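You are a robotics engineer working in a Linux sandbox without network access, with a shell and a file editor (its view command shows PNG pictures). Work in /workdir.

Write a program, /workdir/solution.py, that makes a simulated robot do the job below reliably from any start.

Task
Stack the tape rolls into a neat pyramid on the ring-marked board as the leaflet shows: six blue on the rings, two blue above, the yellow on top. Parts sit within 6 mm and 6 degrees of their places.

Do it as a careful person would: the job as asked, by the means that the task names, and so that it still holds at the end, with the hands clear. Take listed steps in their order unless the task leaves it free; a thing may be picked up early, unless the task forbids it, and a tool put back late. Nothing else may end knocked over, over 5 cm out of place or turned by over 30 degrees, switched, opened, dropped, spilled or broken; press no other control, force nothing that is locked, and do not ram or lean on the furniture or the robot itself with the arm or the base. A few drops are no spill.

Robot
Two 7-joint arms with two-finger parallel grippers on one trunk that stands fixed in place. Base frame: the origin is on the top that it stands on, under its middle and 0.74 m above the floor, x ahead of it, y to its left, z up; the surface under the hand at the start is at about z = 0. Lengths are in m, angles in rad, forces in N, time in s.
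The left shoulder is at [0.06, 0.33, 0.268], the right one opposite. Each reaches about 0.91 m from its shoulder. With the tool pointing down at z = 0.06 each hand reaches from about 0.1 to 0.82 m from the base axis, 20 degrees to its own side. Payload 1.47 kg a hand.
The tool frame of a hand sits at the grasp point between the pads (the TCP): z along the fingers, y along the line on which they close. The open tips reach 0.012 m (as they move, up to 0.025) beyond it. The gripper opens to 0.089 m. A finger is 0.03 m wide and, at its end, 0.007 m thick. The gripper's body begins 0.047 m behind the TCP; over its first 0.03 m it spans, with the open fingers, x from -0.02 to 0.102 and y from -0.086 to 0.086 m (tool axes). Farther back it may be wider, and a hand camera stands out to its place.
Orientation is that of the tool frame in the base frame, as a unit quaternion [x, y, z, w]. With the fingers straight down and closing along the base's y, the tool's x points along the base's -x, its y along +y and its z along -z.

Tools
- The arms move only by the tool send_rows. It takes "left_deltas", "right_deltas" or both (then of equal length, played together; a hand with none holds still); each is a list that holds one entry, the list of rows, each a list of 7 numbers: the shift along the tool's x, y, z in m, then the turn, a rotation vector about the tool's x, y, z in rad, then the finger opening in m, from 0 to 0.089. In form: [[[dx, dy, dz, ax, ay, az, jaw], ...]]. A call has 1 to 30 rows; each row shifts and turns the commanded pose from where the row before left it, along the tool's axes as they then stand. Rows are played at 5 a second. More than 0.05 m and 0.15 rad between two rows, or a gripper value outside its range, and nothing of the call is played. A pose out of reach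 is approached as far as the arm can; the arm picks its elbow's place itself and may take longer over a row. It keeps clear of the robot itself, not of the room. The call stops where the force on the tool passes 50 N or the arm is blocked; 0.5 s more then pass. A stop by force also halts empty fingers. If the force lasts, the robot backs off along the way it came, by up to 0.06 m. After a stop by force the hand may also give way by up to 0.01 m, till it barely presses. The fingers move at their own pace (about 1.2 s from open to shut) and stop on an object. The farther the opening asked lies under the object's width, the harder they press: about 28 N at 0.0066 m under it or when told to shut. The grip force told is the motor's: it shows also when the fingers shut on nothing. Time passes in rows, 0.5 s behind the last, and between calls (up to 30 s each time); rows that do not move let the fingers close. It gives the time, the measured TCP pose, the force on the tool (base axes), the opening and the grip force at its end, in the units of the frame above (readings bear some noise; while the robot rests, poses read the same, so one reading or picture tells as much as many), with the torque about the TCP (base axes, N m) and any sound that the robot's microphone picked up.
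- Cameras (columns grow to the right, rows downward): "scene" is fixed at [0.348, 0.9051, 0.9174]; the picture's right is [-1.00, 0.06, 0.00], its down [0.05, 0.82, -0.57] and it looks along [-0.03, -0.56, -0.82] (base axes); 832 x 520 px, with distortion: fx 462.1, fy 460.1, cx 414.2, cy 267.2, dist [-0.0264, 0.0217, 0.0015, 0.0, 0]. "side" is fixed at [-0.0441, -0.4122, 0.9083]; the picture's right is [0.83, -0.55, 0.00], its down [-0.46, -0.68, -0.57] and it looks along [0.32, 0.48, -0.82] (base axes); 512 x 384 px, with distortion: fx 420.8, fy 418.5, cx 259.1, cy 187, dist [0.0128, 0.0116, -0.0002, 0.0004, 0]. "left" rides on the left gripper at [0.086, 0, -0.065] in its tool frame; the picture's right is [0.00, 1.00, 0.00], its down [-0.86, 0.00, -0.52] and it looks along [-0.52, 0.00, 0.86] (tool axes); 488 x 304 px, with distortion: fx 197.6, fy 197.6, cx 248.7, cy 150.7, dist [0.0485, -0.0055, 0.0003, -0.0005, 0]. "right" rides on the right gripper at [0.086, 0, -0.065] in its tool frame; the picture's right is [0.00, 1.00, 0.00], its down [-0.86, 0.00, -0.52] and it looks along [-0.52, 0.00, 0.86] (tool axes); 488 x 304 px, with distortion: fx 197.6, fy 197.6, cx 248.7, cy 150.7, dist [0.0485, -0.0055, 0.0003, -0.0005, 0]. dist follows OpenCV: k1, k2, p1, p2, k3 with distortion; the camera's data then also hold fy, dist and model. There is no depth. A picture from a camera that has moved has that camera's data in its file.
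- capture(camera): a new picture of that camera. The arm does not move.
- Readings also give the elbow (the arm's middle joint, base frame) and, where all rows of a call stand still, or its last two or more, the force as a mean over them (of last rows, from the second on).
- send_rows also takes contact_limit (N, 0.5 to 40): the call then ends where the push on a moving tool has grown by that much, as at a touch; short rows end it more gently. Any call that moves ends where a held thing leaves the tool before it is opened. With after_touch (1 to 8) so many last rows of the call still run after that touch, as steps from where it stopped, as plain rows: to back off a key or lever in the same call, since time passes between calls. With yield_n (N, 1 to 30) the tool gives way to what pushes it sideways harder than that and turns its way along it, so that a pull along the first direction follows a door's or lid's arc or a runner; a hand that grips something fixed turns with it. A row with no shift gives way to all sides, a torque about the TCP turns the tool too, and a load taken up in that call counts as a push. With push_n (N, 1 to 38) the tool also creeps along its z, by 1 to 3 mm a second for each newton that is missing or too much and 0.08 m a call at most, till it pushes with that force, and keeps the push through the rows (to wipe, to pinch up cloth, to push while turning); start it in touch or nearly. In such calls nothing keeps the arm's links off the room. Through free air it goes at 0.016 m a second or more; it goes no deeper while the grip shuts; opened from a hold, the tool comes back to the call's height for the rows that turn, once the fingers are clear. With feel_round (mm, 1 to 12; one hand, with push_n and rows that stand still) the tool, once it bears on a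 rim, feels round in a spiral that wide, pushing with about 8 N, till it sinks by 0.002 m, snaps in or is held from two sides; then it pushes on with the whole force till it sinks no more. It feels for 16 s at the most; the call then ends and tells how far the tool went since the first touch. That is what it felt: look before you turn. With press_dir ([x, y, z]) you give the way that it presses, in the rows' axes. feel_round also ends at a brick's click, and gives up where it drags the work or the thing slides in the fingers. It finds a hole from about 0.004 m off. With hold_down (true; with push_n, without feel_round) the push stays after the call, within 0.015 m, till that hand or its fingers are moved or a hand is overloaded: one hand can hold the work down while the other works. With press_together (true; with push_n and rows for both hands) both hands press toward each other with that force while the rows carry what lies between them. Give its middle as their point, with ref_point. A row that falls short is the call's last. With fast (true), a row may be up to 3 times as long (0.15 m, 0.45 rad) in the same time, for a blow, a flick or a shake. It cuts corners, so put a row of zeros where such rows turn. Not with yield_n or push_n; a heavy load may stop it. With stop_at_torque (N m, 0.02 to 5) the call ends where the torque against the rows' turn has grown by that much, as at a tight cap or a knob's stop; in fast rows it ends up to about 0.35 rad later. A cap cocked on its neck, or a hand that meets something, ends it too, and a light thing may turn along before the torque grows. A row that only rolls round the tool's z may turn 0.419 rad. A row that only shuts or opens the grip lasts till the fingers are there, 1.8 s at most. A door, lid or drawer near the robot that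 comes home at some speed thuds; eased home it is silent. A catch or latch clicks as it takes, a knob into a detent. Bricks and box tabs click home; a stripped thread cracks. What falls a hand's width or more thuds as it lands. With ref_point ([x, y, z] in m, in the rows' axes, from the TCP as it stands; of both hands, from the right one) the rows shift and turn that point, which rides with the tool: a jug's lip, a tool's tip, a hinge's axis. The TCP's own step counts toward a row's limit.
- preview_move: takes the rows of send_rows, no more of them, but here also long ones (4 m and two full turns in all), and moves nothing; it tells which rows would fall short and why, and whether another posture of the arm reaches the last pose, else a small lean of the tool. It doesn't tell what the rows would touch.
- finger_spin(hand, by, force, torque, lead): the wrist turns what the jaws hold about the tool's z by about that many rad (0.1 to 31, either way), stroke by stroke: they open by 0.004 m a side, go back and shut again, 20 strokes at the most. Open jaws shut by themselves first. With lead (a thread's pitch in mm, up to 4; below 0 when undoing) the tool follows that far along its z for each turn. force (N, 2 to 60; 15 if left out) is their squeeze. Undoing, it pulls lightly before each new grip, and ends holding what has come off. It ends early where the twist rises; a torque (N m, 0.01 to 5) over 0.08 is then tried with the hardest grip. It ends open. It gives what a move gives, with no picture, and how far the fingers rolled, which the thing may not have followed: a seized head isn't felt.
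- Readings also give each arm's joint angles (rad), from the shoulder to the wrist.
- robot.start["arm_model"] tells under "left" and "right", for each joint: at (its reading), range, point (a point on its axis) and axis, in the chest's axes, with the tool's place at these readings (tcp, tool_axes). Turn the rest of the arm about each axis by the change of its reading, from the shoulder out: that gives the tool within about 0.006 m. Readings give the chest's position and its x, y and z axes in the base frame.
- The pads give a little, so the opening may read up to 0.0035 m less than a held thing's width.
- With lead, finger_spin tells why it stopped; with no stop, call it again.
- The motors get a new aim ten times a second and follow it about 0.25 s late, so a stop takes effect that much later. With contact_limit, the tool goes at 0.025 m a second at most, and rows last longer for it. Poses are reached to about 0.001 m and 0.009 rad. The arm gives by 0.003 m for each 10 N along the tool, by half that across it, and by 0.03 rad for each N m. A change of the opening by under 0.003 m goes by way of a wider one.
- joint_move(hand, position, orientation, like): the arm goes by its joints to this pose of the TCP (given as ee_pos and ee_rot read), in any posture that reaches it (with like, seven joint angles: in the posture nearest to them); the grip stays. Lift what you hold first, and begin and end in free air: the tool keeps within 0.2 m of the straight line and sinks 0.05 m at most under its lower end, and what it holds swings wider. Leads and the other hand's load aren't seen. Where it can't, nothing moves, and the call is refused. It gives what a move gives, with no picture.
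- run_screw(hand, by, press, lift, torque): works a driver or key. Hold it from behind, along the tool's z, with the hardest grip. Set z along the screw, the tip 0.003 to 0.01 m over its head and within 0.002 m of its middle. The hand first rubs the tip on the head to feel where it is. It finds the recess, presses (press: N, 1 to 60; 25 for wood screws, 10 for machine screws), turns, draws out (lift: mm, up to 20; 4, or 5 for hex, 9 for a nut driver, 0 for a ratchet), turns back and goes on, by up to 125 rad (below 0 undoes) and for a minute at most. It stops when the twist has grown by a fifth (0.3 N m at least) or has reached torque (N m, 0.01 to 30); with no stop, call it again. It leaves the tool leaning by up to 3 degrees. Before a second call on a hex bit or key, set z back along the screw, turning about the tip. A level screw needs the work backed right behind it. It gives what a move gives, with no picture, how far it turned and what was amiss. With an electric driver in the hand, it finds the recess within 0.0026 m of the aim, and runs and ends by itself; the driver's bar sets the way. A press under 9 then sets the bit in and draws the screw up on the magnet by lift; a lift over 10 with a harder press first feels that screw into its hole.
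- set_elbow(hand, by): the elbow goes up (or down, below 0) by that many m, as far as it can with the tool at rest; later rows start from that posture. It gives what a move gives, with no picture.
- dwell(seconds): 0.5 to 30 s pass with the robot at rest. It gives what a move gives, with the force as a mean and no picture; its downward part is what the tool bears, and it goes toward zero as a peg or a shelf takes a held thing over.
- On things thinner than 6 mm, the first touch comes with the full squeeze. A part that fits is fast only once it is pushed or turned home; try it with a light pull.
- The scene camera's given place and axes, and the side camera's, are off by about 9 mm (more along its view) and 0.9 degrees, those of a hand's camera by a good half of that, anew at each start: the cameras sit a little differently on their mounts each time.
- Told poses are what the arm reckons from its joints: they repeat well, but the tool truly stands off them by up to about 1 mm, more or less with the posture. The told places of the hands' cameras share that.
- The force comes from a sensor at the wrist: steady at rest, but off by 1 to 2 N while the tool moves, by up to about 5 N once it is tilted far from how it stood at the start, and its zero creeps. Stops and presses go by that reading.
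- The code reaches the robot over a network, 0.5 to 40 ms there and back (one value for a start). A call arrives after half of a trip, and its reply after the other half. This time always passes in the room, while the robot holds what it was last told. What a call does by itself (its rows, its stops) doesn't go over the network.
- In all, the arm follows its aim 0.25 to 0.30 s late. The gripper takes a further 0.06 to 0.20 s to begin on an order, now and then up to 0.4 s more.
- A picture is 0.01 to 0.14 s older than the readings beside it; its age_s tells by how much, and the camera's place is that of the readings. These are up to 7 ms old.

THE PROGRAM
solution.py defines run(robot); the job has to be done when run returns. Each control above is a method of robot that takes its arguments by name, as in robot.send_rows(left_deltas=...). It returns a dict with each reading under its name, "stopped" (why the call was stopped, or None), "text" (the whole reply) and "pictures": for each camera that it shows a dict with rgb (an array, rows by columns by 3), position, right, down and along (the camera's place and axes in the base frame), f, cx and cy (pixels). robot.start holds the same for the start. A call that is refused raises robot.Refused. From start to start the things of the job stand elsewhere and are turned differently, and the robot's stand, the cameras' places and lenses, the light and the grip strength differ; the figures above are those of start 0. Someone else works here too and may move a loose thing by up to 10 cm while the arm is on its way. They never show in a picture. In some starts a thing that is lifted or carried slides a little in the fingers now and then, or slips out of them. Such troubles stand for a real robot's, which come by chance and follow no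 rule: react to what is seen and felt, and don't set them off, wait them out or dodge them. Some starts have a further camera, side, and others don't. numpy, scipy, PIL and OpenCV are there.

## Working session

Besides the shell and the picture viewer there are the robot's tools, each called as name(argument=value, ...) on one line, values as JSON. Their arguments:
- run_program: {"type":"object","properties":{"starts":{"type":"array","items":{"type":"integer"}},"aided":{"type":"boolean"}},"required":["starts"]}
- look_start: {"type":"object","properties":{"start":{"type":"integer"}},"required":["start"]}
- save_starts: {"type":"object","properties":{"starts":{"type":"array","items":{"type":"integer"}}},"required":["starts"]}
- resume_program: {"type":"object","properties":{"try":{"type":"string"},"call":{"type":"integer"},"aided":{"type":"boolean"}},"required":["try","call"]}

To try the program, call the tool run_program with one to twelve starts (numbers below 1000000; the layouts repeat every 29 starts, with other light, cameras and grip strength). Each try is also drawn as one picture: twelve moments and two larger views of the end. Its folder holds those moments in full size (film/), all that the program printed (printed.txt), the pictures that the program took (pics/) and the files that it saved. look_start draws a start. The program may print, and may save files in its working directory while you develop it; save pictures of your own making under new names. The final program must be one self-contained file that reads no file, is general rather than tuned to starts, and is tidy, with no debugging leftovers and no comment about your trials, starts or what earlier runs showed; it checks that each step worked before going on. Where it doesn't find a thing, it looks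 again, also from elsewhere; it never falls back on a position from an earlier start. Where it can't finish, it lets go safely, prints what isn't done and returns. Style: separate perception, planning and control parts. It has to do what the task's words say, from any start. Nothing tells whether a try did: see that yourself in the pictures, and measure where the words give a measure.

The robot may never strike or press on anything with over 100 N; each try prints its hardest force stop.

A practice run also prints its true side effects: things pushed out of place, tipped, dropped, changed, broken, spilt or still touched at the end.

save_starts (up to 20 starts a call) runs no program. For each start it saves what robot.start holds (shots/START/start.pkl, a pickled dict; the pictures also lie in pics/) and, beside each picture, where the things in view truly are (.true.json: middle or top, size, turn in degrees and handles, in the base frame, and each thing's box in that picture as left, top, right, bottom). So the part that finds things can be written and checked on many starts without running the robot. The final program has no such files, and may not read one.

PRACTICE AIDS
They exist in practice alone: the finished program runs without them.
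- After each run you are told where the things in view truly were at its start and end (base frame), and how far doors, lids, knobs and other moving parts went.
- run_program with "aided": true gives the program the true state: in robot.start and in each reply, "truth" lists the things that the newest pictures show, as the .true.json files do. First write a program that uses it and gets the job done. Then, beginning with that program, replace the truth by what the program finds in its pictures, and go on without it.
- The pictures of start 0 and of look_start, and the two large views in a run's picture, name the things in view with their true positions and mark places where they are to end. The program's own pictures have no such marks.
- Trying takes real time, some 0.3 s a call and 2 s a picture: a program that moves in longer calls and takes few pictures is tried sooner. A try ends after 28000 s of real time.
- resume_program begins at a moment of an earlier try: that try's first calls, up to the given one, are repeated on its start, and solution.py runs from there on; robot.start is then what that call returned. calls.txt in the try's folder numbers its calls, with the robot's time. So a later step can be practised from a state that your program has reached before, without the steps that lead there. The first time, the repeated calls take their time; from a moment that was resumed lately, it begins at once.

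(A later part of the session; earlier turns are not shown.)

```bash
cd /workdir && cat src/d_ctrl.py src/e_job.py src/z_dev.py; cat build.sh tr.sh
```

```text
# ======================================================================================
# Control
# ======================================================================================

ROW_LIMIT = 30
FREE_STEP = 0.032               # of path length in a row
CARRY_STEP = 0.024
FINE_STEP = 0.01
TOUCH_FORCE = 4.0
WALL_OPENING = (0.007, 0.019)   # what the jaws read on a roll's wall
WRIST_SENSE = {"left": 1.0, "right": -1.0}


class Mishap(Exception):
    """A step didn't work; the job looks and plans anew."""


class Dropped(Mishap):
    """The roll has left the fingers."""


class Arm:
    """Moves one hand along paths of poses and keeps its readings."""

    def __init__(self, robot, hand):
        self.robot = robot
        self.hand = hand
        self.read(robot.start)
        self.aim = self.pose
        self.jaw = OPEN_JAW
        self.held = None        # the roll in the fingers, in the tool frame

    def read(self, reply):
        axes = Rotation.from_quat(reply[f"{self.hand}_ee_rot"]).as_matrix()
        wound = np.pi + WRIST_SENSE[self.hand] * reply[f"{self.hand}_joint angles"][-1]
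        self.pose = make_pose(self.hand, np.array(reply[f"{self.hand}_ee_pos"]), axes, wound)
        self.opening = reply[f"{self.hand}_opening"]

    def rows(self, poses):
        poses = np.vstack([self.aim, poses])
        axes = tool_axes(poses)
        shifts = np.einsum("nij,ni->nj", axes[:-1], np.diff(poses[:, :3], axis=0))
        turns = Rotation.from_matrix(axes[:-1].transpose(0, 2, 1) @ axes[1:]).as_rotvec()
        return {f"{self.hand}_deltas": [np.c_[shifts, turns, np.full(len(shifts), self.jaw)].tolist()]}

    def can_follow(self, path):
        count = int(np.clip(effort(path).sum() / 0.04, 2, ROW_LIMIT))
        poses = resampled(path, np.linspace(0, 1, count + 1)[1:])
        return "fall short" not in self.robot.preview_move(**self.rows(poses))["text"]

    def send(self, poses, **options):
        """Play one call; True if it ran to its end."""
        reply = self.robot.send_rows(**self.rows(poses), **options)
        self.read(reply)
        error = self.pose - poses[-1]
        on_course = not reply["stopped"] and effort(np.array([self.pose, poses[-1]]))[0] < 0.005
        self.aim = poses[-1] + 0.25 * error if on_course else self.pose
        if self.held is not None and self.jaw == 0 and self.opening < WALL_OPENING[0]:
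            raise Dropped("the roll slipped out of the fingers")
        return not reply["stopped"]

    def follow(self, path):
        """Go along a path through free air, starting and stopping softly."""
        path = np.vstack([self.aim, path[1:]])
        step = FREE_STEP if self.held is None else CARRY_STEP
        length = effort(path).sum()
        calls = int(length / (step * (ROW_LIMIT - 5))) + 1
        count = int(np.ceil(length / calls / step)) + 3
        pace = np.minimum(np.minimum(np.arange(1, count + 1), np.arange(count, -1, -1)[1:] + 1), 3)
        shares = np.r_[np.cumsum(pace) / pace.sum(), 1.0]
        for call in range(calls):
            if not self.send(resampled(path, (call + shares) / calls)):
                self.send(self.aim[None])
                raise Mishap(f"the {self.hand} arm was stopped on its way")
        if level_distance(self.pose, path[-1]) > 0.02:
            raise Mishap(f"the {self.hand} arm fell short")

    def move(self, pose):
        self.follow(np.array([self.aim, pose]))

    def feel_toward(self, pose):
        """Go slowly and straight; True if the hand or its roll touched something on the way."""
        line = np.array([self.aim, pose])
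        count = int(np.clip(np.ceil(effort(line)[0] / FINE_STEP), 1, ROW_LIMIT))
        poses = resampled(line, np.linspace(0, 1, count + 1)[1:])
        return not self.send(poses, contact_limit=TOUCH_FORCE)

    def set_jaw(self, opening):
        self.jaw = opening
        self.send(np.array([self.aim] * 2))

    def to_base(self, roll):
        axes = tool_axes(self.pose)
        return replace(roll, centre=self.pose[:3] + axes @ roll.centre, axis=axes @ roll.axis)


# ======================================================================================
# The job
# ======================================================================================

MOST_MOVES = 45
SWEEP_RADIUS = 0.42
SWEEP_HEIGHT = 0.30
PARK_ANGLE = 1.15
# Views of the board for calibrating a camera: winding of the wrist, and shift sideways.
CALIBRATION_VIEWS = [(0.9, 0.06), (2.4, -0.06), (3.9, 0.06), (5.3, -0.06)]


class GiveUp(Exception):
    """The job can't be finished."""


class Job:
    def __init__(self, robot):
        self.robot = robot
        self.arms = {hand: Arm(robot, hand) for hand in HANDS}
        self.cameras = {name: Camera(picture) for name, picture in robot.start["pictures"].items()}
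        self.world = World()
        self.active = None
        self.failed = []
        self.checked = False

    # ---- getting about ---------------------------------------------------------------

    def use(self, hand):
        """The arm of this hand, with the other one out of its way."""
        if self.active != hand:
            self.park(next(other for other in HANDS if other != hand))
            self.active = hand
        return self.arms[hand]

    def park(self, hand):
        arm = self.arms[hand]
        wound = np.clip(winding(hand, arm.aim), 1.2, 2 * np.pi - 1.2)
        goals = [polar_pose(hand, PARK_ANGLE, radius, SWEEP_HEIGHT, wound)
                 for radius in (SWEEP_RADIUS, 0.35, 0.5)]
        if np.linalg.norm(arm.aim[:3] - goals[0][:3]) > 0.03:
            self.travel(arm, goals)

    def travel(self, arm, goals, back_off=np.zeros(3)):
        """Go to the first goal that the arm can work at, but stop that far short; returns it."""
        for goal in goals[:12]:
            path = plan_path(self.world, arm.hand, arm.aim, shifted(goal, back_off), arm.held)
            if path is not None and arm.can_follow(np.vstack([path, goal])):
                arm.follow(path)
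                return goal
        raise Mishap(f"the {arm.hand} arm has no clear way")

    def try_travel(self, arm, goals):
        """Like travel, for a view that can be done without; True if the arm got there."""
        try:
            self.travel(arm, goals)
        except Dropped:
            raise
        except Mishap as mishap:
            print(f"Skipping a view: {mishap}.")
            return False
        return True

    # ---- looking ---------------------------------------------------------------------

    def capture(self, camera):
        picture = self.robot.capture(camera=camera)["pictures"][camera]
        return View(picture, self.cameras[camera])

    def look(self, arm):
        """Take a picture and note the rolls in it; returns the view and the rolls."""
        view = self.capture(arm.hand)
        seen = find_flat_rolls(view, self.world.board)
        if arm.held is not None:
            seen = [roll for roll in seen if np.linalg.norm(roll.centre - arm.pose[:3]) > 0.075]
        self.world.note(seen)
        return view, seen

    def spot_board(self, view, around, half, least_support):
        """Search the view for the bare board; True if enough of its rings show."""
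        fit = find_board(view, around, half)
        if fit is None or fit.ring_support < least_support:
            return False
        self.world.set_board(fit.board)
        return True

    def spot_leaflet(self, view, around, half):
        likeness, leaflet = find_leaflet(view, around, half)
        if likeness > 0.63:
            self.world.leaflet = leaflet
        return likeness > 0.63

    def sweep(self, hand, angles, wound):
        """Yields the arm at stations on an arc over the table."""
        arm = self.use(hand)
        for angle in angles:
            if self.try_travel(arm, [polar_pose(hand, angle, radius, SWEEP_HEIGHT, wound)
                                     for radius in (SWEEP_RADIUS, 0.35, 0.28)]):
                yield arm

    def wider_views(self):
        """Yields new pictures of the whole table: the fixed cameras', then the hands' on arcs."""
        for camera in self.cameras:
            if camera not in HANDS:
                yield self.capture(camera)
        for hand, wound in itertools.product(HANDS, (np.pi / 2, 3 * np.pi / 2)):
            for arm in self.sweep(hand, np.arange(-0.9, 1.2, 0.5), wound):
                yield self.capture(arm.hand)

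    def find_furnishings(self):
        """Find the board and the leaflet roughly."""
        pictures = self.robot.start["pictures"]
        first = [View(pictures[name], self.cameras[name])
                 for name in sorted(pictures, key=lambda name: name not in HANDS)]
        for view in itertools.chain(first, self.wider_views()):
            if self.world.board is None:
                self.spot_board(view, (0.35, 0.0), 0.5, 150)
            if self.world.leaflet is None:
                self.spot_leaflet(view, (0.55, 0.0), 0.45)
            if self.world.board is not None and self.world.leaflet is not None:
                return
        if self.world.board is None:
            raise GiveUp("the board was not found")

    def board_views(self, arm, heights):
        """Yields pictures of the bare board from all round, at these heights in turn."""
        plan = list(zip(CALIBRATION_VIEWS, itertools.cycle(heights)))
        if winding(arm.hand, arm.aim) > np.pi:
            plan.reverse()
        for (wound, sideways), height in plan:
            middle = self.world.board.to_base(UP * BOARD_TOP)
            if self.try_travel(arm, viewpoints(self.world, arm.hand, middle, wound, height, sideways)):
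                yield self.capture(arm.hand)

    def calibrate(self, hand):
        """Find how the hand's camera sits on its mount: from above, then at working height."""
        arm, camera, world = self.use(hand), self.cameras[hand], self.world
        for _ in range(3):
            high = [view for view in self.board_views(arm, (0.24, 0.19))
                    if self.spot_board(view, world.board.to_base(UP * 0), 0.15, 110)]
            if len(high) < 3:
                continue
            mount, board, agreeing = solve_mount(high, world.board, camera.mount,
                                                 (0.02, 0.01, 0.005, 0.003))
            if min(agreeing) < 70:
                continue
            camera.mount = mount
            world.set_board(board)
            for view in high:
                world.note(find_flat_rolls(view, world.board))
            low = list(self.board_views(arm, (0.1, 0.075)))
            if len(low) < 3:
                return
            mount, board, agreeing = solve_mount(low, world.board, camera.mount, (0.005, 0.003))
            if min(agreeing) > 25:
                camera.mount = mount
                world.set_board(board)
                return
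        raise GiveUp(f"the {hand} camera could not be calibrated on the rings")

    def take_stock(self):
        self.find_furnishings()
        for hand in HANDS:
            self.calibrate(hand)
            side = np.sign(SHOULDERS[hand][1])
            first = side * outward(hand, self.world.board.to_base(UP * 0)) + 0.3
            angles = np.arange(PARK_ANGLE, first, -0.5)[::-1]
            for arm in self.sweep(hand, angles, np.pi - side * np.pi / 2):
                self.look(arm)
                if self.world.complete():
                    break

    def search(self):
        """Look over the whole table until no roll is missing."""
        for view in self.wider_views():
            self.world.note(find_flat_rolls(view, self.world.board))
            if self.world.complete():
                return

    def overviews(self, arm):
        """Yields pictures of the board from over it, each from another side."""
        top = max([BOARD_TOP] + [roll.top for roll in self.world.rolls])
        wounds = sorted((1.2, 2.5, 3.8, 5.1), key=lambda wound: abs(wound - winding(arm.hand, arm.aim)))
        for wound in wounds:
            middle = self.world.board.to_base(UP * top)
            if self.try_travel(arm, viewpoints(self.world, arm.hand, middle, wound, top + 0.14,
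                                               held=arm.held)):
                yield self.look(arm)[0]

    def board_unmoved(self, view):
        fit = fit_board([view], self.world.board)
        if fit is None or fit.support < 25:
            return False
        rings = at_height(RINGS, 0)
        shift = level_distance(fit.board.to_base(rings), self.world.board.to_base(rings)).max()
        return shift < 0.003 + min(3 * fit.spread, 0.003)

    def confirm_board(self, arm):
        """Look at the board from above, and measure it anew if it has been moved."""
        views = []
        for view in self.overviews(arm):
            if self.board_unmoved(view):
                return
            fit = find_board(view, self.world.board.to_base(UP * 0), 0.15)
            if fit is None or fit.support < 40:
                continue
            views.append(view)
            fit = fit_board(views[-2:], fit.board)
            if len(views) >= 2 and fit is not None:
                self.world.set_board(fit.board)
                self.checked = False
                print("The board has been moved.")
                return
        raise Mishap("the board is not where it was")

    def check_stack(self):
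        """Measure the rolls on the board from above; one that shows in no view is forgotten."""
        middle = self.world.board.to_base(UP * 0)
        near = [hand for hand in HANDS if level_distance(middle, SHOULDERS[hand]) < 0.58]
        arm = self.use(self.active if self.active in near or not near else near[0])
        unseen = [roll for roll in self.world.rolls if self.world.slot_of(roll)]
        board_seen = False
        for view in self.overviews(arm):
            board_seen = board_seen or self.board_unmoved(view)
            for roll in list(unseen):
                fit = fit_rim(view, roll, LEVEL)
                if fit and fit.support > 0.4:
                    self.world.note([fit.roll])
                    unseen.remove(roll)
            if board_seen and all(self.world.borne_by(roll) for roll in unseen):
                self.checked = True
                return
        for roll in [roll for roll in unseen if not self.world.borne_by(roll)]:
            self.world.forget(roll)
        if not board_seen:
            self.confirm_board(arm)

    # ---- handling --------------------------------------------------------------------

    def failures(self, point, hand, side):
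        return sum(np.linalg.norm(point - where) < 0.03 and grip == (hand, side)
                   for where, grip in self.failed)

    def pick(self, move):
        arm, roll = self.use(move.hand), move.roll
        poses, costs, sides = wall_grasps(self.world, arm.hand, roll)
        planned = roll.centre
        options = ranked(arm.hand, poses, np.where(sides == move.side, costs, np.inf), arm.aim)
        grasp = self.travel(arm, options, HOVER * roll.axis)
        view, _ = self.look(arm)
        fit = flat_roll(view, roll)
        if fit is None or fit.support < 0.5:
            self.world.forget(roll)
            raise Mishap(f"the {roll.colour} roll is no longer where it was")
        roll.centre, roll.error = fit.roll.centre, fit.roll.error
        grasp = shifted(grasp, roll.centre - planned)
        others = [other for other in self.world.rolls if other is not roll]
        if pose_costs(self.world, arm.hand, grasp[None], HOVER * roll.axis, others)[0] == np.inf:
            raise Mishap(f"the {roll.colour} roll needs another grip")
        arm.move(shifted(grasp, 0.7 * HOVER * roll.axis))
        touched = arm.feel_toward(grasp)
        if not touched:
            arm.set_jaw(0.0)
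        if touched or not WALL_OPENING[0] < arm.opening < WALL_OPENING[1]:
            arm.set_jaw(OPEN_JAW)
            arm.move(shifted(grasp, HOVER * roll.axis))
            raise Mishap(f"the fingers missed the {roll.colour} roll's wall")
        self.world.forget(roll)
        arm.held = ideal_hold(roll.colour, move.side)
        arm.move(shifted(grasp, HOVER * UP))

    def measure_held(self, arm, view):
        roll = find_held_roll(view, arm.held, arm.pose[:3], tool_axes(arm.pose))
        if roll is None:
            print("The held roll's rim doesn't show; going by the grip and by touch.")
        else:
            arm.held = roll

    def place(self, move):
        arm, world = self.arms[move.hand], self.world
        for _ in range(3):
            centre = move.slot.centre(world.board) if move.slot else move.spot
            poses, costs = set_downs(world, arm.hand, arm.held, centre, world.rolls)
            pose = self.travel(arm, ranked(arm.hand, poses, costs, arm.aim), PLACE_HOVER * UP)
            view, _ = self.look(arm)
            self.measure_held(arm, view)
            if move.slot is None or self.board_unmoved(view):
                break
            before = world.board
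            self.confirm_board(arm)
            if world.board is before:
                pose = self.travel(arm, [pose], PLACE_HOVER * UP)
                break
        else:
            raise Mishap("the board keeps moving")
        if move.slot and world.in_the_way(move.slot):
            raise Mishap("another roll is in the way")
        self.set_down(arm, centre, pose[3], 0.002 if move.slot else 0.008)
        if move.slot:
            world.tries[move.slot] += 1

    def set_down(self, arm, centre, yaw, tolerance):
        """Lower the roll till it stands at the point, let go, and measure where it stays."""
        for _ in range(5):
            pose = setting_poses(arm.hand, arm.held, centre, [yaw])[0]
            arm.move(np.r_[pose[:2], max(arm.aim[2], pose[2] + 0.004), pose[3:]])
            arm.feel_toward(shifted(pose, -0.008 * UP))
            self.measure_held(arm, self.capture(arm.hand))
            roll = arm.to_base(arm.held)
            standing = abs(roll.centre[2] - centre[2]) < 0.005
            if standing and level_distance(roll.centre, centre) < tolerance:
                break
            arm.move(shifted(arm.aim, 0.008 * UP))
        else:
            arm.feel_toward(shifted(arm.aim, -0.016 * UP))
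            if not standing:
                arm.move(shifted(pose, PLACE_HOVER * UP))
                raise Mishap("the roll doesn't come down to its place")
        self.let_go(arm, Roll(roll.colour, at_height(roll.centre, centre[2]), error=np.inf))

    def let_go(self, arm, roll):
        arm.held = None
        arm.set_jaw(RELEASE_JAW)
        self.world.add(roll, unmoved=self.world.rolls)
        arm.move(shifted(arm.aim, HOVER * UP))
        arm.jaw = OPEN_JAW
        view, _ = self.look(arm)
        fit = flat_roll(view, roll)
        if fit is None or fit.support < 0.5:
            self.world.forget(roll)
            raise Mishap("the roll didn't stay where it was set down")
        roll.centre, roll.error = fit.roll.centre, fit.roll.error

    def put_away(self, arm):
        """Set the held roll down on a bare spot of the table."""
        spot = free_spot(self.world, arm.hand, arm.to_base(arm.held), [arm.hand])
        if spot is None:
            raise GiveUp("there is no room to set the roll down")
        self.place(Move(arm.held, arm.hand, 0, spot=spot))

    def after_drop(self, arm):
        where = arm.to_base(arm.held).centre
        arm.held = None
        self.checked = False
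        arm.jaw = OPEN_JAW
        arm.move(np.r_[arm.aim[:2], arm.aim[2] + 0.06, arm.aim[3:]])
        self.robot.dwell(seconds=2.0)
        self.travel(arm, viewpoints(self.world, arm.hand, at_height(where, 0.03),
                                    np.clip(winding(arm.hand, arm.aim), 0.8, 5.5), 0.24))
        self.look(arm)

    def carry_out(self, move):
        goal = move.slot.centre(self.world.board) if move.slot else move.spot
        where = move.roll.centre
        try:
            self.pick(move)
            where = goal
            self.place(move)
        except Dropped:
            raise
        except Mishap:
            self.failed.append((where, (move.hand, move.side)))
            raise
        if move.slot:
            offset = level_distance(self.world.nearest(move.roll.colour, goal, np.inf).centre, goal)
            print(f"Set down: {move.slot}, {1000 * offset:.1f} mm off.")

    # ---- the whole -------------------------------------------------------------------

    def step(self):
        """Do the next thing that is due; True once the pyramid stands and has been checked."""
        world = self.world
        for arm in self.arms.values():
            if arm.held is not None and arm.opening < WALL_OPENING[0]:
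                self.after_drop(arm)
            elif arm.held is not None:
                self.put_away(arm)
        slots = world.open_slots()
        if not self.checked and len(slots) < len(SLOTS):
            self.check_stack()
            return False
        if not slots:
            return True
        move = MovePlanner(world, self.active, self.failures).next_move()
        if move is None:
            self.search()
            move = MovePlanner(world, self.active, self.failures).next_move()
        if move is None:
            raise GiveUp(f"no {slots[0].colour} roll was found within reach")
        self.checked = True
        self.carry_out(move)
        if move.slot and all(slot.layer != move.slot.layer for slot in world.open_slots()):
            self.checked = False
        return False

    def build(self):
        self.take_stock()
        for _ in range(MOST_MOVES):
            try:
                if self.step():
                    return
            except Mishap as mishap:
                print(f"Trying again: {mishap}.")
        raise GiveUp("too many tries")

    def withdraw(self):
        """Let go of anything still held, and take both hands away from the work."""
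        for hand in sorted(HANDS, key=lambda hand: hand != self.active):
            arm = self.arms[hand]
            try:
                if arm.held is not None:
                    arm.feel_toward(np.r_[arm.aim[:2], 0.025, arm.aim[3:]])
                    arm.held = None
                    arm.set_jaw(RELEASE_JAW)
                    arm.move(shifted(arm.aim, HOVER * UP))
                self.park(hand)
            except (Mishap, self.robot.Refused) as trouble:
                print(f"The {hand} arm stays where it is: {trouble}.")


def run(robot):
    job = Job(robot)
    try:
        job.build()
        print("The pyramid stands.")
    except (GiveUp, Mishap, robot.Refused) as trouble:
        print(f"Stopping: {trouble}.")
        for slot in job.world.open_slots():
            print(f"Not done: {slot}.")
    job.withdraw()


# ---------------------------------------------------------------- development wrapper
_run = run
def run(robot):
    import pickle, builtins, time, traceback
    np.set_printoptions(precision=4, suppress=True, linewidth=200)
    trace_file = open('trace.txt', 'w')
    log = {'calls': [], 'mounts': {}, 'start': robot.start['pictures'], 'held': []}
    state = {'n': 0, 't': 0}
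    def tr(*a):
        builtins.print(f"[{state['n']} {state['t']}]", *a, file=trace_file, flush=True)
    def pr(*a):
        builtins.print(f"[{state['n']} {state['t']}]", *a); tr('PRINT', *a)
    globals()['print'] = pr
    class Spy:
        Refused = robot.Refused
        start = robot.start
        def __getattr__(self, name):
            def call(**k):
                r = getattr(robot, name)(**k)
                state['n'] += 1; state['t'] = r.get('t', state['t'])
                if name == 'capture':
                    log['calls'].append((state['n'], k['camera'], r['pictures'][k['camera']], r.get('truth')))
                    tr('capture', k['camera'], len(log['calls']) - 1)
                elif name == 'preview_move':
                    if 'fall short' in r['text']: tr('preview', r['text'])
                elif name == 'send_rows':
                    h = 'left' if 'left_deltas' in k else 'right'
                    tr(h, len(k[h + '_deltas'][0]), r[h + '_ee_pos'], r[h + '_opening'], r[h + '_wrist_force'], r[h + '_joint angles'], r['stopped'] or '',
                       [l for l in r['text'].split('\n') if not l.startswith(('left_', 'right_', 'chest', 't:', 'stopped', 'left joints', 'right joints'))] or '')
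                return r
            return call
    def wrap_method(name, after):
        old = getattr(Job, name)
        def new(self, *a, **k):
            tr('>>', name, *[x for x in a if isinstance(x, (str, Move))])
            r = old(self, *a, **k); after(self, *a); return r
        setattr(Job, name, new)
    def show(self, *a):
        tr('world', self.world.board, self.world.leaflet, {k: c.mount for k, c in self.cameras.items() if k in HANDS}, [(r.colour[0], r.centre) for r in self.world.rolls])
        log['mounts'] = {k: c.mount for k, c in self.cameras.items()}; log['board'] = vars(self.world.board)
    for name in ('find_furnishings', 'calibrate', 'take_stock', 'check_stack', 'search', 'after_drop', 'confirm_board'):
        wrap_method(name, show)
    wrap_method('carry_out', lambda *a: None)
    wrap_method('measure_held', lambda self, arm, *a: (tr('held', arm.held.centre, arm.held.axis), log['held'].append((len(log['calls']) - 1, arm.held.colour, arm.held.centre, arm.held.axis, arm.pose))))
    try:
        _run(Spy())
    except Exception:
        tr(traceback.format_exc()); raise
    finally:
        tr('cpu', time.process_time())
        pickle.dump(log, open('log.pkl', 'wb'))
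#!/bin/bash
cd /workdir
cat src/a_head.py src/b_see.py src/c_plan.py src/d_ctrl.py src/e_job.py > core.py
if [ "$1" = final ]; then cp core.py solution.py; else cat core.py src/z_dev.py > solution.py; fi
python3 -m py_compile solution.py
#!/bin/bash
# tr.sh run from to
sed 's/np.float64//g; s/array//g; s/stopped in row/STOP/; s/the force on the tool changed by as much as was asked.*/touch/' runs/$1/trace.txt | awk -v a=$2 -v b=$3 '{n=substr($1,2)+0} n>=a && n<=b' | grep -v '>> measure_held' | sed -E 's/\[(-?[0-9.]+, ){6}-?[0-9.]+\]//' | cut -c1-${4:-170}
```

```bash
cd /workdir && cat src/b_see.py
```

```text
# ======================================================================================
# Perception
# ======================================================================================

WARMTH_SIGN = {"blue": -1.0, "yellow": 1.0}
LEAST_TINT = {"blue": 0.07, "yellow": 0.17}
BOARD_LEVELS = [BOARD_TOP + (layer + 1) * ROLL_HEIGHT for layer in range(3)]
RIM_LEVELS = [ROLL_HEIGHT, 2 * ROLL_HEIGHT] + BOARD_LEVELS
MOUNT_SPREAD = np.array([0.008] * 3 + [0.005] * 3)

# Coloured areas of the leaflet: left, right, bottom, top on its face, and their warmth.
LEAFLET_PATCHES = [(0.06, 0.195, 0.02, 0.115, 1.0), (-0.175, -0.13, 0.05, 0.075, 2.0),
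                   (-0.20, -0.105, 0.012, 0.035, -1.0), (-0.075, 0.02, 0.055, 0.085, -1.2),
                   (-0.04, -0.01, 0.087, 0.10, 1.5), (-0.04, 0.025, 0.035, 0.045, 1.0),
                   (-0.19, -0.115, 0.178, 0.212, 1.2), (-0.09, -0.015, 0.17, 0.195, 0.6),
                   (0.015, 0.085, 0.173, 0.19, 0.6), (0.12, 0.185, 0.178, 0.198, -0.8)]


class Camera:
    """A camera's colour balance, and the turn and shift (in its own axes) from its told place."""

    def __init__(self, picture):
        """The picture should show mostly the grey table."""
        rgb = np.asarray(picture["rgb"], dtype=float).reshape(-1, 3)[::7] + 1
        rgb = rgb[rgb.mean(axis=1) > np.percentile(rgb.mean(axis=1), 25) - 1]
        casts = np.log(rgb[:, 0] / rgb[:, 2])
        likely = np.arange(-0.3, 0.3, 0.01)
        usual = max(likely, key=lambda cast: (np.abs(casts - cast) < 0.04).sum())
        grey = np.median(rgb[np.argsort(np.abs(casts - usual))[:len(rgb) // 5]], axis=0)
        self.gains = (grey.mean() / grey).astype(np.float32)
        self.mount = np.zeros(6)


class View:
    """A picture with its camera's geometry."""

    def __init__(self, picture, camera):
        rgb = np.asarray(picture["rgb"], dtype=np.float32) * camera.gains
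        red, blue = rgb[..., 0], rgb[..., 2]
        self.grey = rgb.mean(axis=2)
        self.warmth = (red - blue) / (red + blue + 30)
        self.coolness = blue - red
        self.tape = {"blue": blue - 1.4 * red, "yellow": red - 1.4 * blue}
        self.focal = np.array([picture["f"], picture.get("fy", picture["f"])])
        self.middle = np.array([picture["cx"], picture["cy"]])
        self.distortion = np.asarray(picture.get("dist", np.zeros(5)), dtype=float)
        self.told_position = np.asarray(picture["position"], dtype=float)
        self.told_axes = np.column_stack([picture[key] for key in ("right", "down", "along")])
        self.set_mount(camera.mount)

    def mounted(self, mount):
        return self.told_position + self.told_axes @ mount[3:], self.told_axes @ turn(mount[:3])

    def set_mount(self, mount):
        self.position, self.axes = self.mounted(mount)

    def rays(self, points):
        """Directions to the points, in the camera's axes."""
        return unit((points - self.position) @ self.axes)

    def project(self, points):
        """Pixels of the points, and which of them lie in the picture."""
        local = (points - self.position) @ self.axes
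        depth = np.maximum(local[..., 2], 1e-3)
        x, y = local[..., 0] / depth, local[..., 1] / depth
        k1, k2, p1, p2, k3 = self.distortion
        r2 = np.minimum(x * x + y * y, 4.0)
        gain = 1 + r2 * (k1 + r2 * (k2 + r2 * k3))
        pixels = np.stack([x * gain + 2 * p1 * x * y + p2 * (r2 + 2 * x * x),
                           y * gain + 2 * p2 * x * y + p1 * (r2 + 2 * y * y)], axis=-1)
        pixels = pixels * self.focal + self.middle
        height, width = self.grey.shape
        inside = ((r2 < 4.0) & (local[..., 2] > 0.01) & (pixels >= 1).all(axis=-1)
                  & (pixels[..., 0] <= width - 2) & (pixels[..., 1] <= height - 2))
        return pixels, inside

    def sample(self, image, points):
        """Values of an image at a 2-D array of points; NaN outside the picture."""
        pixels, inside = self.project(points)
        pixels = np.where(inside[..., None], pixels, 0).astype(np.float32)
        values = cv2.remap(image, pixels[..., 0], pixels[..., 1], cv2.INTER_CUBIC)
        return np.where(inside, values, np.nan)

    def resolution(self, points, normals):
        """Pixels by which an edge through each point shifts for a metre along its normal."""
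        tangents = np.cross(normals, plane_normal(normals))
        here = self.project(points)[0]
        across = self.project(points + 1e-4 * normals)[0] - here
        along = unit(self.project(points + 1e-4 * tangents)[0] - here + 1e-12)
        return np.abs(across[:, 0] * along[:, 1] - across[:, 1] * along[:, 0]) / 1e-4


def plane_normal(directions):
    """Normal of the plane in which all these directions lie."""
    return np.linalg.svd(directions.T @ directions)[0][:, 2]


def plane_grid(origin, normal, half, step):
    first, second = plane_axes(normal)
    ticks = np.arange(-round(half / step), round(half / step) + 1) * step
    return origin + ticks[None, :, None] * first + ticks[:, None, None] * second


def contrast_votes(image, high, low, full):
    """Per pixel, the share of offset pairs at which `high` exceeds `low` by `full`."""
    high, low = np.rint(high).astype(int), np.rint(low).astype(int)
    pad = max(np.abs(high).max(), np.abs(low).max())
    padded = np.pad(image.astype(np.float32) / full, pad, constant_values=np.nan)
    rows, columns = image.shape

    def shifted(offset):
        return padded[pad + offset[1]:, pad + offset[0]:][:rows, :columns]

    votes = np.zeros(image.shape, dtype=np.float32)
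    for a, b in zip(high, low):
        votes += np.fmin(np.fmax(shifted(a) - shifted(b), 0), 1)
    return votes / len(high)


def peaks(score, least, spacing):
    """Indices of the local maxima over a least value, the best first."""
    tops = np.argwhere((score >= cv2.dilate(score, np.ones((spacing, spacing)))) & (score > least))
    kept = []
    for top in sorted(map(tuple, tops), key=lambda index: -score[index]):
        if all(np.abs(np.subtract(top, other)).max() > spacing // 2 for other in kept):
            kept.append(top)
    return kept


@dataclass
class Edges:
    """Edge points found in a view: their rays, sharpness in pixels a metre, and sample numbers."""
    rays: np.ndarray
    resolution: np.ndarray
    index: np.ndarray

    def on_plane(self, position, axes, origin, normal):
        rays = self.rays @ axes.T
        return position + rays * (((origin - position) @ normal) / (rays @ normal))[:, None]


def trace(view, points, normals, reach, response, least):
    """Search along each normal for the peak of response(sampler), to a fraction of a pixel.

    sampler(image, shift) reads the image along the normals, shifted by that many pixels.
    """
    resolution = np.maximum(view.resolution(points, normals), 100.0)
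    span = np.maximum(reach, 1.5 / resolution)
    steps = np.linspace(-1, 1, 33)
    offsets = span[:, None] * steps

    def sampler(image, shift):
        along = offsets + (shift(resolution) / resolution)[:, None]
        return view.sample(image, points[:, None] + along[..., None] * normals[:, None])

    profile = response(sampler)
    seen = np.isfinite(profile).all(axis=1)
    profile = np.nan_to_num(profile)
    best = profile.argmax(axis=1)
    strength = profile.max(axis=1)
    index = np.flatnonzero(seen & (strength > least) & (best > 0) & (best < len(steps) - 1))
    near = np.abs(offsets - offsets[np.arange(len(best)), best][:, None]) * resolution[:, None] < 2
    weights = np.maximum(profile - 0.7 * strength[:, None], 0) * near
    found = (weights * offsets).sum(axis=1)[index] / weights.sum(axis=1)[index]
    hits = points[index] + found[:, None] * normals[index]
    return Edges(view.rays(hits), resolution[index], index), seen


def step_response(view, image):
    """Response to a rise of this image along the normal, relative to the brightness there."""
    def response(sampler):
        def either_side(image):
            return [sampler(image, lambda r, side=side: side * np.maximum(1.0, 0.0007 * r))
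                    for side in (-1, 1)]
        before, after = either_side(image)
        return (after - before) / (2 * np.mean(either_side(view.grey), axis=(0, 2))[:, None] + 30)
    return response


def rim_response(view, colour):
    """Response to the step from the untinted core to the tape."""
    def response(sampler):
        tint = WARMTH_SIGN[colour] * sampler(view.warmth, lambda r: -np.maximum(2.0, 0.0012 * r))
        untinted = np.clip((LEAST_TINT[colour] + 0.1 - tint) / 0.06, 0.2, 1)
        return untinted * step_response(view, view.tape[colour])(sampler)
    return response


def line_response(view):
    """Response to a thin dark line on wood."""
    def response(sampler):
        def across(image):
            return [sampler(image, lambda r, side=side: side * np.maximum(1.6, 0.0015 * r))
                    for side in (-1, 0, 1)]
        before, line, after = across(view.grey)
        warm_before, _, warm_after = across(view.warmth)
        sides = (before + after) / 2
        on_wood = (np.minimum(warm_before, warm_after) > 0.08) & (abs(before - after) < 0.3 * sides)
        return (sides - line) / (sides + 10) * on_wood
    return response


# ---- rolls ---------------------------------------------------------------------------

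RIM_SAMPLES = 90
ANY_WAY = np.eye(3)
LEVEL = np.eye(3)[:2]


@dataclass
class RimFit:
    roll: Roll
    support: float              # share of the rim at which an edge lies on the fitted circle
    scatter: float              # of those edges, in pixels


def fit_rim(view, guess, shifts, tilts=(), reaches=(0.005, 0.003, 0.002)):
    """Fit the circle between core and tape; it may shift and tilt in the given directions."""
    rim, axis = guess.rim, guess.axis
    tilts = np.reshape(tilts, (-1, 3))
    angles = np.linspace(0, 2 * np.pi, RIM_SAMPLES, endpoint=False)
    for reach in reaches:
        first, second = plane_axes(axis)
        outward = np.cos(angles)[:, None] * first + np.sin(angles)[:, None] * second
        edges, _ = trace(view, rim + CORE_RADIUS * outward, outward, reach,
                         rim_response(view, guess.colour), 0.05)
        if len(edges.index) < 0.2 * RIM_SAMPLES:
            return None

        def moved(change):
            shift, tilt = np.split(change, [len(shifts)])
            return rim + shift @ shifts, unit(axis + tilt @ tilts / ROLL_RADIUS)

        def misfit(change):
            centre, normal = moved(change)
            hits = edges.on_plane(view.position, view.axes, centre, normal)
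            return (np.linalg.norm(hits - centre, axis=1) - CORE_RADIUS) * edges.resolution

        solved = least_squares(misfit, np.zeros(len(shifts) + len(tilts)), loss="cauchy",
                               f_scale=0.7, x_scale=1e-3, max_nfev=20)
        rim, axis = moved(solved.x)
    close = np.abs(solved.fun) < np.maximum(0.8, 0.0005 * edges.resolution)
    tape = view.sample(view.warmth, rim + (CORE_RADIUS + 0.004) * outward[None, edges.index])[0]
    tinted = WARMTH_SIGN[guess.colour] * tape[close] > LEAST_TINT[guess.colour]
    if tinted.sum() <= close.sum() / 3 or (view.position - rim) @ axis < 0.01:
        return None
    error = 0.7 / np.median(edges.resolution)
    roll = Roll(guess.colour, rim - axis * ROLL_HEIGHT / 2, axis, error)
    return RimFit(roll, close.sum() / RIM_SAMPLES, np.sqrt(np.mean(solved.fun[close] ** 2)))


def rim_guesses(view, colour, origin, axis, half, least):
    """(votes, roll) for the places in a plane where tape surrounds a paler core."""
    step = 0.002
    grid = plane_grid(origin, axis, half, step)
    image = WARMTH_SIGN[colour] * view.sample(view.warmth, grid)
    outward = direction(np.linspace(0, 2 * np.pi, 24, endpoint=False))[:, :2] / step
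    votes = contrast_votes(image, outward * 0.0445, outward * 0.036, 0.12)
    return [(votes[index], Roll(colour, grid[index] - axis * ROLL_HEIGHT / 2, axis))
            for index in peaks(votes, least, 21)]


def flat_roll(view, guess):
    """The fit of a roll that lies flat near the guess, on one of the levels that can bear it."""
    loose = fit_rim(view, guess, ANY_WAY)
    if loose is None:
        return None
    rim = loose.roll.rim
    level = min(RIM_LEVELS, key=lambda z: abs(z - rim[2]))
    if abs(level - rim[2]) > 0.004 + 0.025 * (view.position[2] - level):
        return None
    sight = rim - view.position
    rim = rim + sight * (level - rim[2]) / sight[2]
    return fit_rim(view, Roll(guess.colour, rim - UP * ROLL_HEIGHT / 2), LEVEL, reaches=(0.002,))


def distinct(fits):
    """The best supported of the fits that would fill the same room."""
    kept = []
    for fit in sorted(fits, key=lambda fit: -fit.support):
        if all(np.linalg.norm(fit.roll.centre - other.roll.centre) > 0.042 for other in kept):
            kept.append(fit)
    return kept


def find_flat_rolls(view, board):
    """The rolls in sight that lie flat on the table, on the board or on other rolls."""
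    ahead = 0.6 * unit(at_height(view.axes[:, 2], 0))
    fits = []
    for level in RIM_LEVELS:
        drop = view.position[2] - level
        origin, half = at_height(view.position + drop * ahead, level), min(0.55, 2 * drop)
        if level in BOARD_LEVELS and board is not None:
            origin, half = board.to_base(UP * level), 0.27
        if drop < 0.04:
            continue
        for colour in ROLL_COUNT:
            for _, guess in rim_guesses(view, colour, origin, UP, half, 0.55):
                fit = flat_roll(view, guess)
                if fit and fit.support > 0.6:
                    fits.append(fit)
    return [fit.roll for fit in distinct(fits)]


def find_held_roll(view, expected, tcp, axes):
    """The held roll in the tool frame. The pads centre its wall, but it may slide along them."""
    colour = expected.colour
    centres = at_height(expected.centre, 0) + np.arange(-0.001, 0.042, 0.001)[:, None] * UP
    outward = direction(np.linspace(0, 2 * np.pi, RIM_SAMPLES, endpoint=False))
    rims = centres[:, None] - UP * ROLL_HEIGHT / 2
    core, tape = (tcp + (rims + (CORE_RADIUS + side * 0.0012) * outward) @ axes.T for side in (-1, 1))
    rise = view.sample(view.tape[colour], tape) - view.sample(view.tape[colour], core)
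    rise = np.clip(rise / (0.3 * view.sample(view.grey, core) + 5), 0, 1)
    untinted = WARMTH_SIGN[colour] * view.sample(view.warmth, core) < LEAST_TINT[colour]
    votes = np.convolve(np.nansum(untinted * rise, axis=1) / RIM_SAMPLES, [0.25, 0.5, 0.25], "same")
    return replace(expected, centre=centres[votes.argmax()]) if votes.max() > 0.14 else None


# ---- board ---------------------------------------------------------------------------

def ring_samples():
    """Points and outward normals of the rings in the board's frame, away from where they meet."""
    angles = np.radians([quarter + part for quarter in (0, 90, 180, 270)
                         for part in range(21, 70, 6)])
    centres = np.repeat(at_height(RINGS, BOARD_TOP), len(angles), axis=0)
    normals = np.tile(direction(angles), (len(RINGS), 1))
    return centres + RING_RADIUS * normals, normals


def outline_samples(spacing):
    """Points and outward normals of the board's upper edge in the board's frame."""
    points, normals = [], []
    for axis, side in itertools.product((0, 1), (-1, 1)):
        half = BOARD_HALF[1 - axis] - 0.012
        for along in np.linspace(-half, half, round(2 * half / spacing)):
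            normals.append(side * np.eye(3)[axis])
            points.append(normals[-1] * BOARD_HALF[axis] + along * np.eye(3)[1 - axis])
    return at_height(points, BOARD_TOP), np.array(normals)


class BoardEdges:
    """The ring lines and the outline of the board, as found in one view near a guess.

    An edge counts as found to within a pixel, but to no better than the slack.
    """

    def __init__(self, view, board, reach, slack=0.0008):
        self.view = view
        kinds = [(ring_samples(), line_response(view), 0.12, 1.0),
                 (outline_samples(0.01), step_response(view, view.coolness), 0.06, 0.5)]
        rays, weights, points, normals = [], [], [], []
        for (local, outward), response, least, weight in kinds:
            edges, _ = trace(view, board.to_base(local), outward @ board.axes, reach,
                             response, least)
            rays.append(edges.rays)
            weights.append(weight * np.minimum(edges.resolution, 1 / slack))
            points.append(local[edges.index])
            normals.append(outward[edges.index])
        self.edges = Edges(*map(np.concatenate, (rays, weights, points)))
        self.points, self.normals = np.concatenate(points), np.concatenate(normals)
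        self.on_ring = np.arange(len(self.points)) < len(points[0])

    def misfit(self, board, mount=None):
        """Distance of each edge point from the board's model, in weighted pixels."""
        camera = (self.view.position, self.view.axes) if mount is None else self.view.mounted(mount)
        hits = board.to_local(self.edges.on_plane(*camera, UP * BOARD_TOP, UP))
        straight = ((hits - self.points) * self.normals).sum(axis=1)
        curved = level_distance(hits, self.points - RING_RADIUS * self.normals) - RING_RADIUS
        return np.where(self.on_ring, curved, straight) * self.edges.resolution


@dataclass
class BoardFit:
    board: Placement
    support: int                # edge points that lie on the fitted model
    ring_support: int
    spread: float               # how far a ring may be off, as far as the edges hold it


def fit_board(views, board, reaches=(0.006, 0.003), slack=0.0008):
    """Refine the board's placement in these views; None if too little of it shows."""
    for reach in reaches:
        traced = [BoardEdges(view, board, reach, slack) for view in views]
        if sum(len(edges.points) for edges in traced) < 15:
            return None
        start = np.array([board.x, board.y, board.yaw])
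        scale = np.array([1.0, 1.0, 1 / PITCH])

        def misfit(change):
            moved = Placement(*(start + change * scale))
            return np.concatenate([edges.misfit(moved) for edges in traced] + [20 * change])

        solved = least_squares(misfit, np.zeros(3), loss="cauchy", x_scale=1e-3, max_nfev=20)
        board = Placement(*(start + solved.x * scale))
    close = np.abs(solved.fun[:-3]) < 1.0
    slopes = solved.jac[:-3][close]
    weakest = np.linalg.eigvalsh(slopes.T @ slopes)[0]
    on_ring = np.concatenate([edges.on_ring for edges in traced])
    return BoardFit(board, close.sum(), (close & on_ring).sum(), 1 / np.sqrt(max(weakest, 1.0)))


def ring_votes(view, grid, step):
    """Per point of a grid on the board's plane, the share of a ring around it that is a dark line."""
    brush = np.ones((7, 7))
    filled = cv2.morphologyEx(view.grey, cv2.MORPH_CLOSE, brush)
    on_wood = cv2.morphologyEx(view.warmth, cv2.MORPH_CLOSE, brush) > 0.08
    dark = np.clip((filled - view.grey) / (filled + 10) / 0.15 - 0.6, 0, 1) * on_wood
    lines = np.nan_to_num(view.sample(cv2.dilate(dark, np.ones((3, 3))), grid)).astype(np.float32)
    radii = level_distance(plane_grid(np.zeros(3), UP, RING_RADIUS + step, step), np.zeros(2))
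    ring, inner = (np.abs(radii - radius) < 0.6 * step for radius in (RING_RADIUS, 0.7 * RING_RADIUS))
    return cv2.dilate(cv2.filter2D(lines, -1, ring / ring.sum() - inner / inner.sum()), np.ones((2, 2)))


def find_board(view, around, half):
    """Search a square for the board's warm outline and its rings; the fit with the best support."""
    step = 0.005
    grid = plane_grid(at_height(around, BOARD_TOP), UP, half + BOARD_HALF[0], step)
    image = view.sample(view.warmth, grid)
    rings = ring_votes(view, grid, step)
    points, normals = outline_samples(0.03)
    guesses = []
    for yaw in np.radians(np.arange(0, 180, 3)):
        axes = Placement(0, 0, yaw).axes
        inside, outside = (((points + side * 0.008 * normals) @ axes)[:, :2] / step
                           for side in (-1, 1))
        votes = cv2.blur(contrast_votes(image, inside, outside, 0.15), (3, 3))
        for column, row in np.rint(RINGS @ axes[:2, :2] / step).astype(int):
            votes += np.roll(rings, (-row, -column), axis=(0, 1)) / len(RINGS)
        best = np.unravel_index(votes.argmax(), votes.shape)
        guesses.append((votes[best], Placement(*grid[best][:2], yaw)))
    chosen = []
    for votes, guess in sorted(guesses, key=lambda entry: -entry[0]):
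        if votes > 0.25 and all(abs(np.sin(guess.yaw - other.yaw)) > 0.3 for other in chosen):
            chosen.append(guess)
    fits = [fit_board([view], guess, (0.012, 0.008, 0.007), 0.004) for guess in chosen[:3]]
    return max(filter(None, fits), key=lambda fit: fit.support, default=None)


def solve_mount(views, board, expected, reaches):
    """One mount for all views and one placement of the board that agree with the traced edges.

    Also tells for each view how many points of the rings agree.
    """
    mount = expected
    for reach in reaches:
        traced = [BoardEdges(view, board, reach) for view in views]

        def misfit(values):
            moved = Placement(*values[6:])
            return np.concatenate([edges.misfit(moved, values[:6]) for edges in traced]
                                  + [0.7 * (values[:6] - expected) / MOUNT_SPREAD])

        solved = least_squares(misfit, np.r_[mount, board.x, board.y, board.yaw], x_scale=1e-3,
                               loss="soft_l1" if reach > 0.005 else "cauchy", max_nfev=30)
        mount, board = solved.x[:6], Placement(*solved.x[6:])
        for view in views:
            view.set_mount(mount)
    agreeing = [(np.abs(edges.misfit(board))[edges.on_ring] < 1.2).sum() for edges in traced]
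    return mount, board, agreeing


# ---- leaflet -------------------------------------------------------------------------

def find_leaflet(view, around, half):
    """(likeness, placement) of the leaflet; the placement is the middle of its lower edge, with
    x pointing behind it."""
    step = 0.01
    across = np.arange(-LEAFLET_HALF_WIDTH, LEAFLET_HALF_WIDTH + step / 2, step)
    upward = np.arange(0.0, 0.23, step)
    template = np.zeros((len(upward), len(across)), dtype=np.float32)
    for left, right, bottom, top, warmth in LEAFLET_PATCHES:
        template[np.ix_((upward >= bottom) & (upward <= top),
                        (across >= left) & (across <= right))] = warmth
    template = cv2.GaussianBlur(template, (0, 0), 0.6)
    warmth = cv2.GaussianBlur(view.warmth, (0, 0), 1.5)
    strip = np.arange(-half - LEAFLET_HALF_WIDTH, half + LEAFLET_HALF_WIDTH + step / 2, step)
    face = (upward[:, None, None] * np.array([np.sin(LEAFLET_LEAN), 0, np.cos(LEAFLET_LEAN)])
            - strip[None, :, None] * np.eye(3)[1])
    best = (0.0, None)
    for yaw, behind in itertools.product(np.radians(np.arange(-30, 31, 3)),
                                         np.arange(-half, half, step)):
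        frame = Placement(*(at_height(around, 0) + behind * direction(yaw))[:2], yaw)
        image = view.sample(warmth, frame.to_base(face))
        if np.isfinite(image).sum() < 0.5 * template.size:
            continue
        image = np.clip(np.nan_to_num(image - np.nanmedian(image)), -0.3, 0.3).astype(np.float32)
        likeness = cv2.matchTemplate(image, template, cv2.TM_CCOEFF_NORMED)[0]
        if likeness.max() > best[0]:
            shift = strip[likeness.argmax()] + LEAFLET_HALF_WIDTH
            best = (likeness.max(), Placement(*frame.to_base([0, -shift, 0])[:2], yaw))
    return best
```

```bash
cd /workdir && cat runs/008_start15/printed.txt | cut -c1-200 | head -40; grep -n "carry_out" runs/008_start15/trace.txt | cut -c1-330 | head -8
```

```text
[82 118.4] Set down: blue roll, back row, at +0.000 m along the board, 1.5 mm off.
[98 143.3] Set down: blue roll, back row, at -0.102 m along the board, 1.3 mm off.
[116 177.0] Set down: blue roll, back row, at +0.102 m along the board, 0.9 mm off.
[123 189.6] Trying again: the left arm has no clear way.
[132 201.0] Trying again: the left arm has no clear way.
[132 201.0] Trying again: the left arm has no clear way.
[132 201.0] Trying again: the left arm has no clear way.
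[132 201.0] Trying again: the left arm has no clear way.
[132 201.0] Trying again: the left arm has no clear way.
[132 201.0] Trying again: the left arm has no clear way.
[132 201.0] Trying again: the left arm has no clear way.
[132 201.0] Trying again: the left arm has no clear way.
[132 201.0] Trying again: the left arm has no clear way.
[132 201.0] Trying again: the left arm has no clear way.
[132 201.0] Trying again: the left arm has no clear way.
[132 201.0] Trying again: the left arm has no clear way.
[132 201.0] Trying again: the left arm has no clear way.
[132 201.0] Trying again: the left arm has no clear way.
[132 201.0] Trying again: the left arm has no clear way.
[132 201.0] Trying again: the left arm has no clear way.
[132 201.0] Trying again: the left arm has no clear way.
[132 201.0] Trying again: the left arm has no clear way.
[132 201.0] Trying again: the left arm has no clear way.
[132 201.0] Trying again: the left arm has no clear way.
[132 201.0] Trying again: the left arm has no clear way.
[132 201.0] Trying again: the left arm has no clear way.
[132 201.0] Trying again: the left arm has no clear way.
[132 201.0] Trying again: the left arm has no clear way.
[132 201.0] Trying again: the left arm has no clear way.
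[132 201.0] Trying again: the left arm has no clear way.
[132 201.0] Trying again: the left arm has no clear way.
[132 201.0] Trying again: the left arm has no clear way.
[132 201.0] Trying again: the left arm has no clear way.
[132 201.0] Trying again: the left arm has no clear way.
[132 201.0] Trying again: the left arm has no clear way.
[132 201.0] Trying again: the left arm has no clear way.
[132 201.0] Trying again: the left arm has no clear way.
[132 201.0] Trying again: the left arm has no clear way.
[132 201.0] Trying again: the left arm has no clear way.
[132 201.0] Trying again: the left arm has no clear way.
53:[66 90.4] >> carry_out Move(roll=Roll(colour='blue', centre=array([0.3091, 0.3439, 0.025 ]), axis=array([0., 0., 1.]), error=np.float64(0.000983134242860982)), hand='right', side=1, slot=Slot(step=0, colour='blue', along=np.float64(0.0), across=np.float64(0.051), layer=0), spot=None)
73:[82 118.4] >> carry_out Move(roll=Roll(colour='blue', centre=array([0.1524, 0.1477, 0.025 ]), axis=array([0., 0., 1.]), error=np.float64(0.0009922949297762097)), hand='right', side=1, slot=Slot(step=0, colour='blue', along=np.float64(-0.102), across=np.float64(0.051), layer=0), spot=None)
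93:[98 143.3] >> carry_out Move(roll=Roll(colour='blue', centre=array([0.457 , 0.3122, 0.025 ]), axis=array([0., 0., 1.]), error=np.float64(0.0009090500840774534)), hand='left', side=-1, slot=Slot(step=0, colour='blue', along=np.float64(0.102), across=np.float64(0.051), layer=0), spot=None)
114:[116 177.0] >> carry_out Move(roll=Roll(colour='blue', centre=array([ 0.2188, -0.3528,  0.025 ]), axis=array([0., 0., 1.]), error=np.float64(0.0008150983764389363)), hand='left', side=-1, slot=Slot(step=1, colour='blue', along=np.float64(-0.102), across=np.float64(-0.051), layer=0), spot=None)
134:[132 201.0] >> carry_out Move(roll=Roll(colour='blue', centre=array([ 0.1655, -0.5075,  0.025 ]), axis=array([0., 0., 1.]), error=np.float64(0.0016384171561107607)), hand='right', side=1, slot=Slot(step=1, colour='blue', along=np.float64(-0.102), across=np.float64(-0.051), layer=0), spot=None)
136:[132 201.0] >> carry_out Move(roll=Roll(colour='blue', centre=array([ 0.1655, -0.5075,  0.025 ]), axis=array([0., 0., 1.]), error=np.float64(0.0016384171561107607)), hand='right', side=-1, slot=Slot(step=1, colour='blue', along=np.float64(-0.102), across=np.float64(-0.051), layer=0), spot=None)
138:[132 201.0] >> carry_out Move(roll=Roll(colour='blue', centre=array([ 0.1655, -0.5075,  0.025 ]), axis=array([0., 0., 1.]), error=np.float64(0.0016384171561107607)), hand='right', side=1, slot=Slot(step=1, colour='blue', along=np.float64(-0.102), across=np.float64(-0.051), layer=0), spot=None)
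140:[132 201.0] >> carry_out Move(roll=Roll(colour='blue', centre=array([ 0.1655, -0.5075,  0.025 ]), axis=array([0., 0., 1.]), error=np.float64(0.0016384171561107607)), hand='right', side=-1, slot=Slot(step=1, colour='blue', along=np.float64(-0.102), across=np.float64(-0.051), layer=0), spot=None)
```

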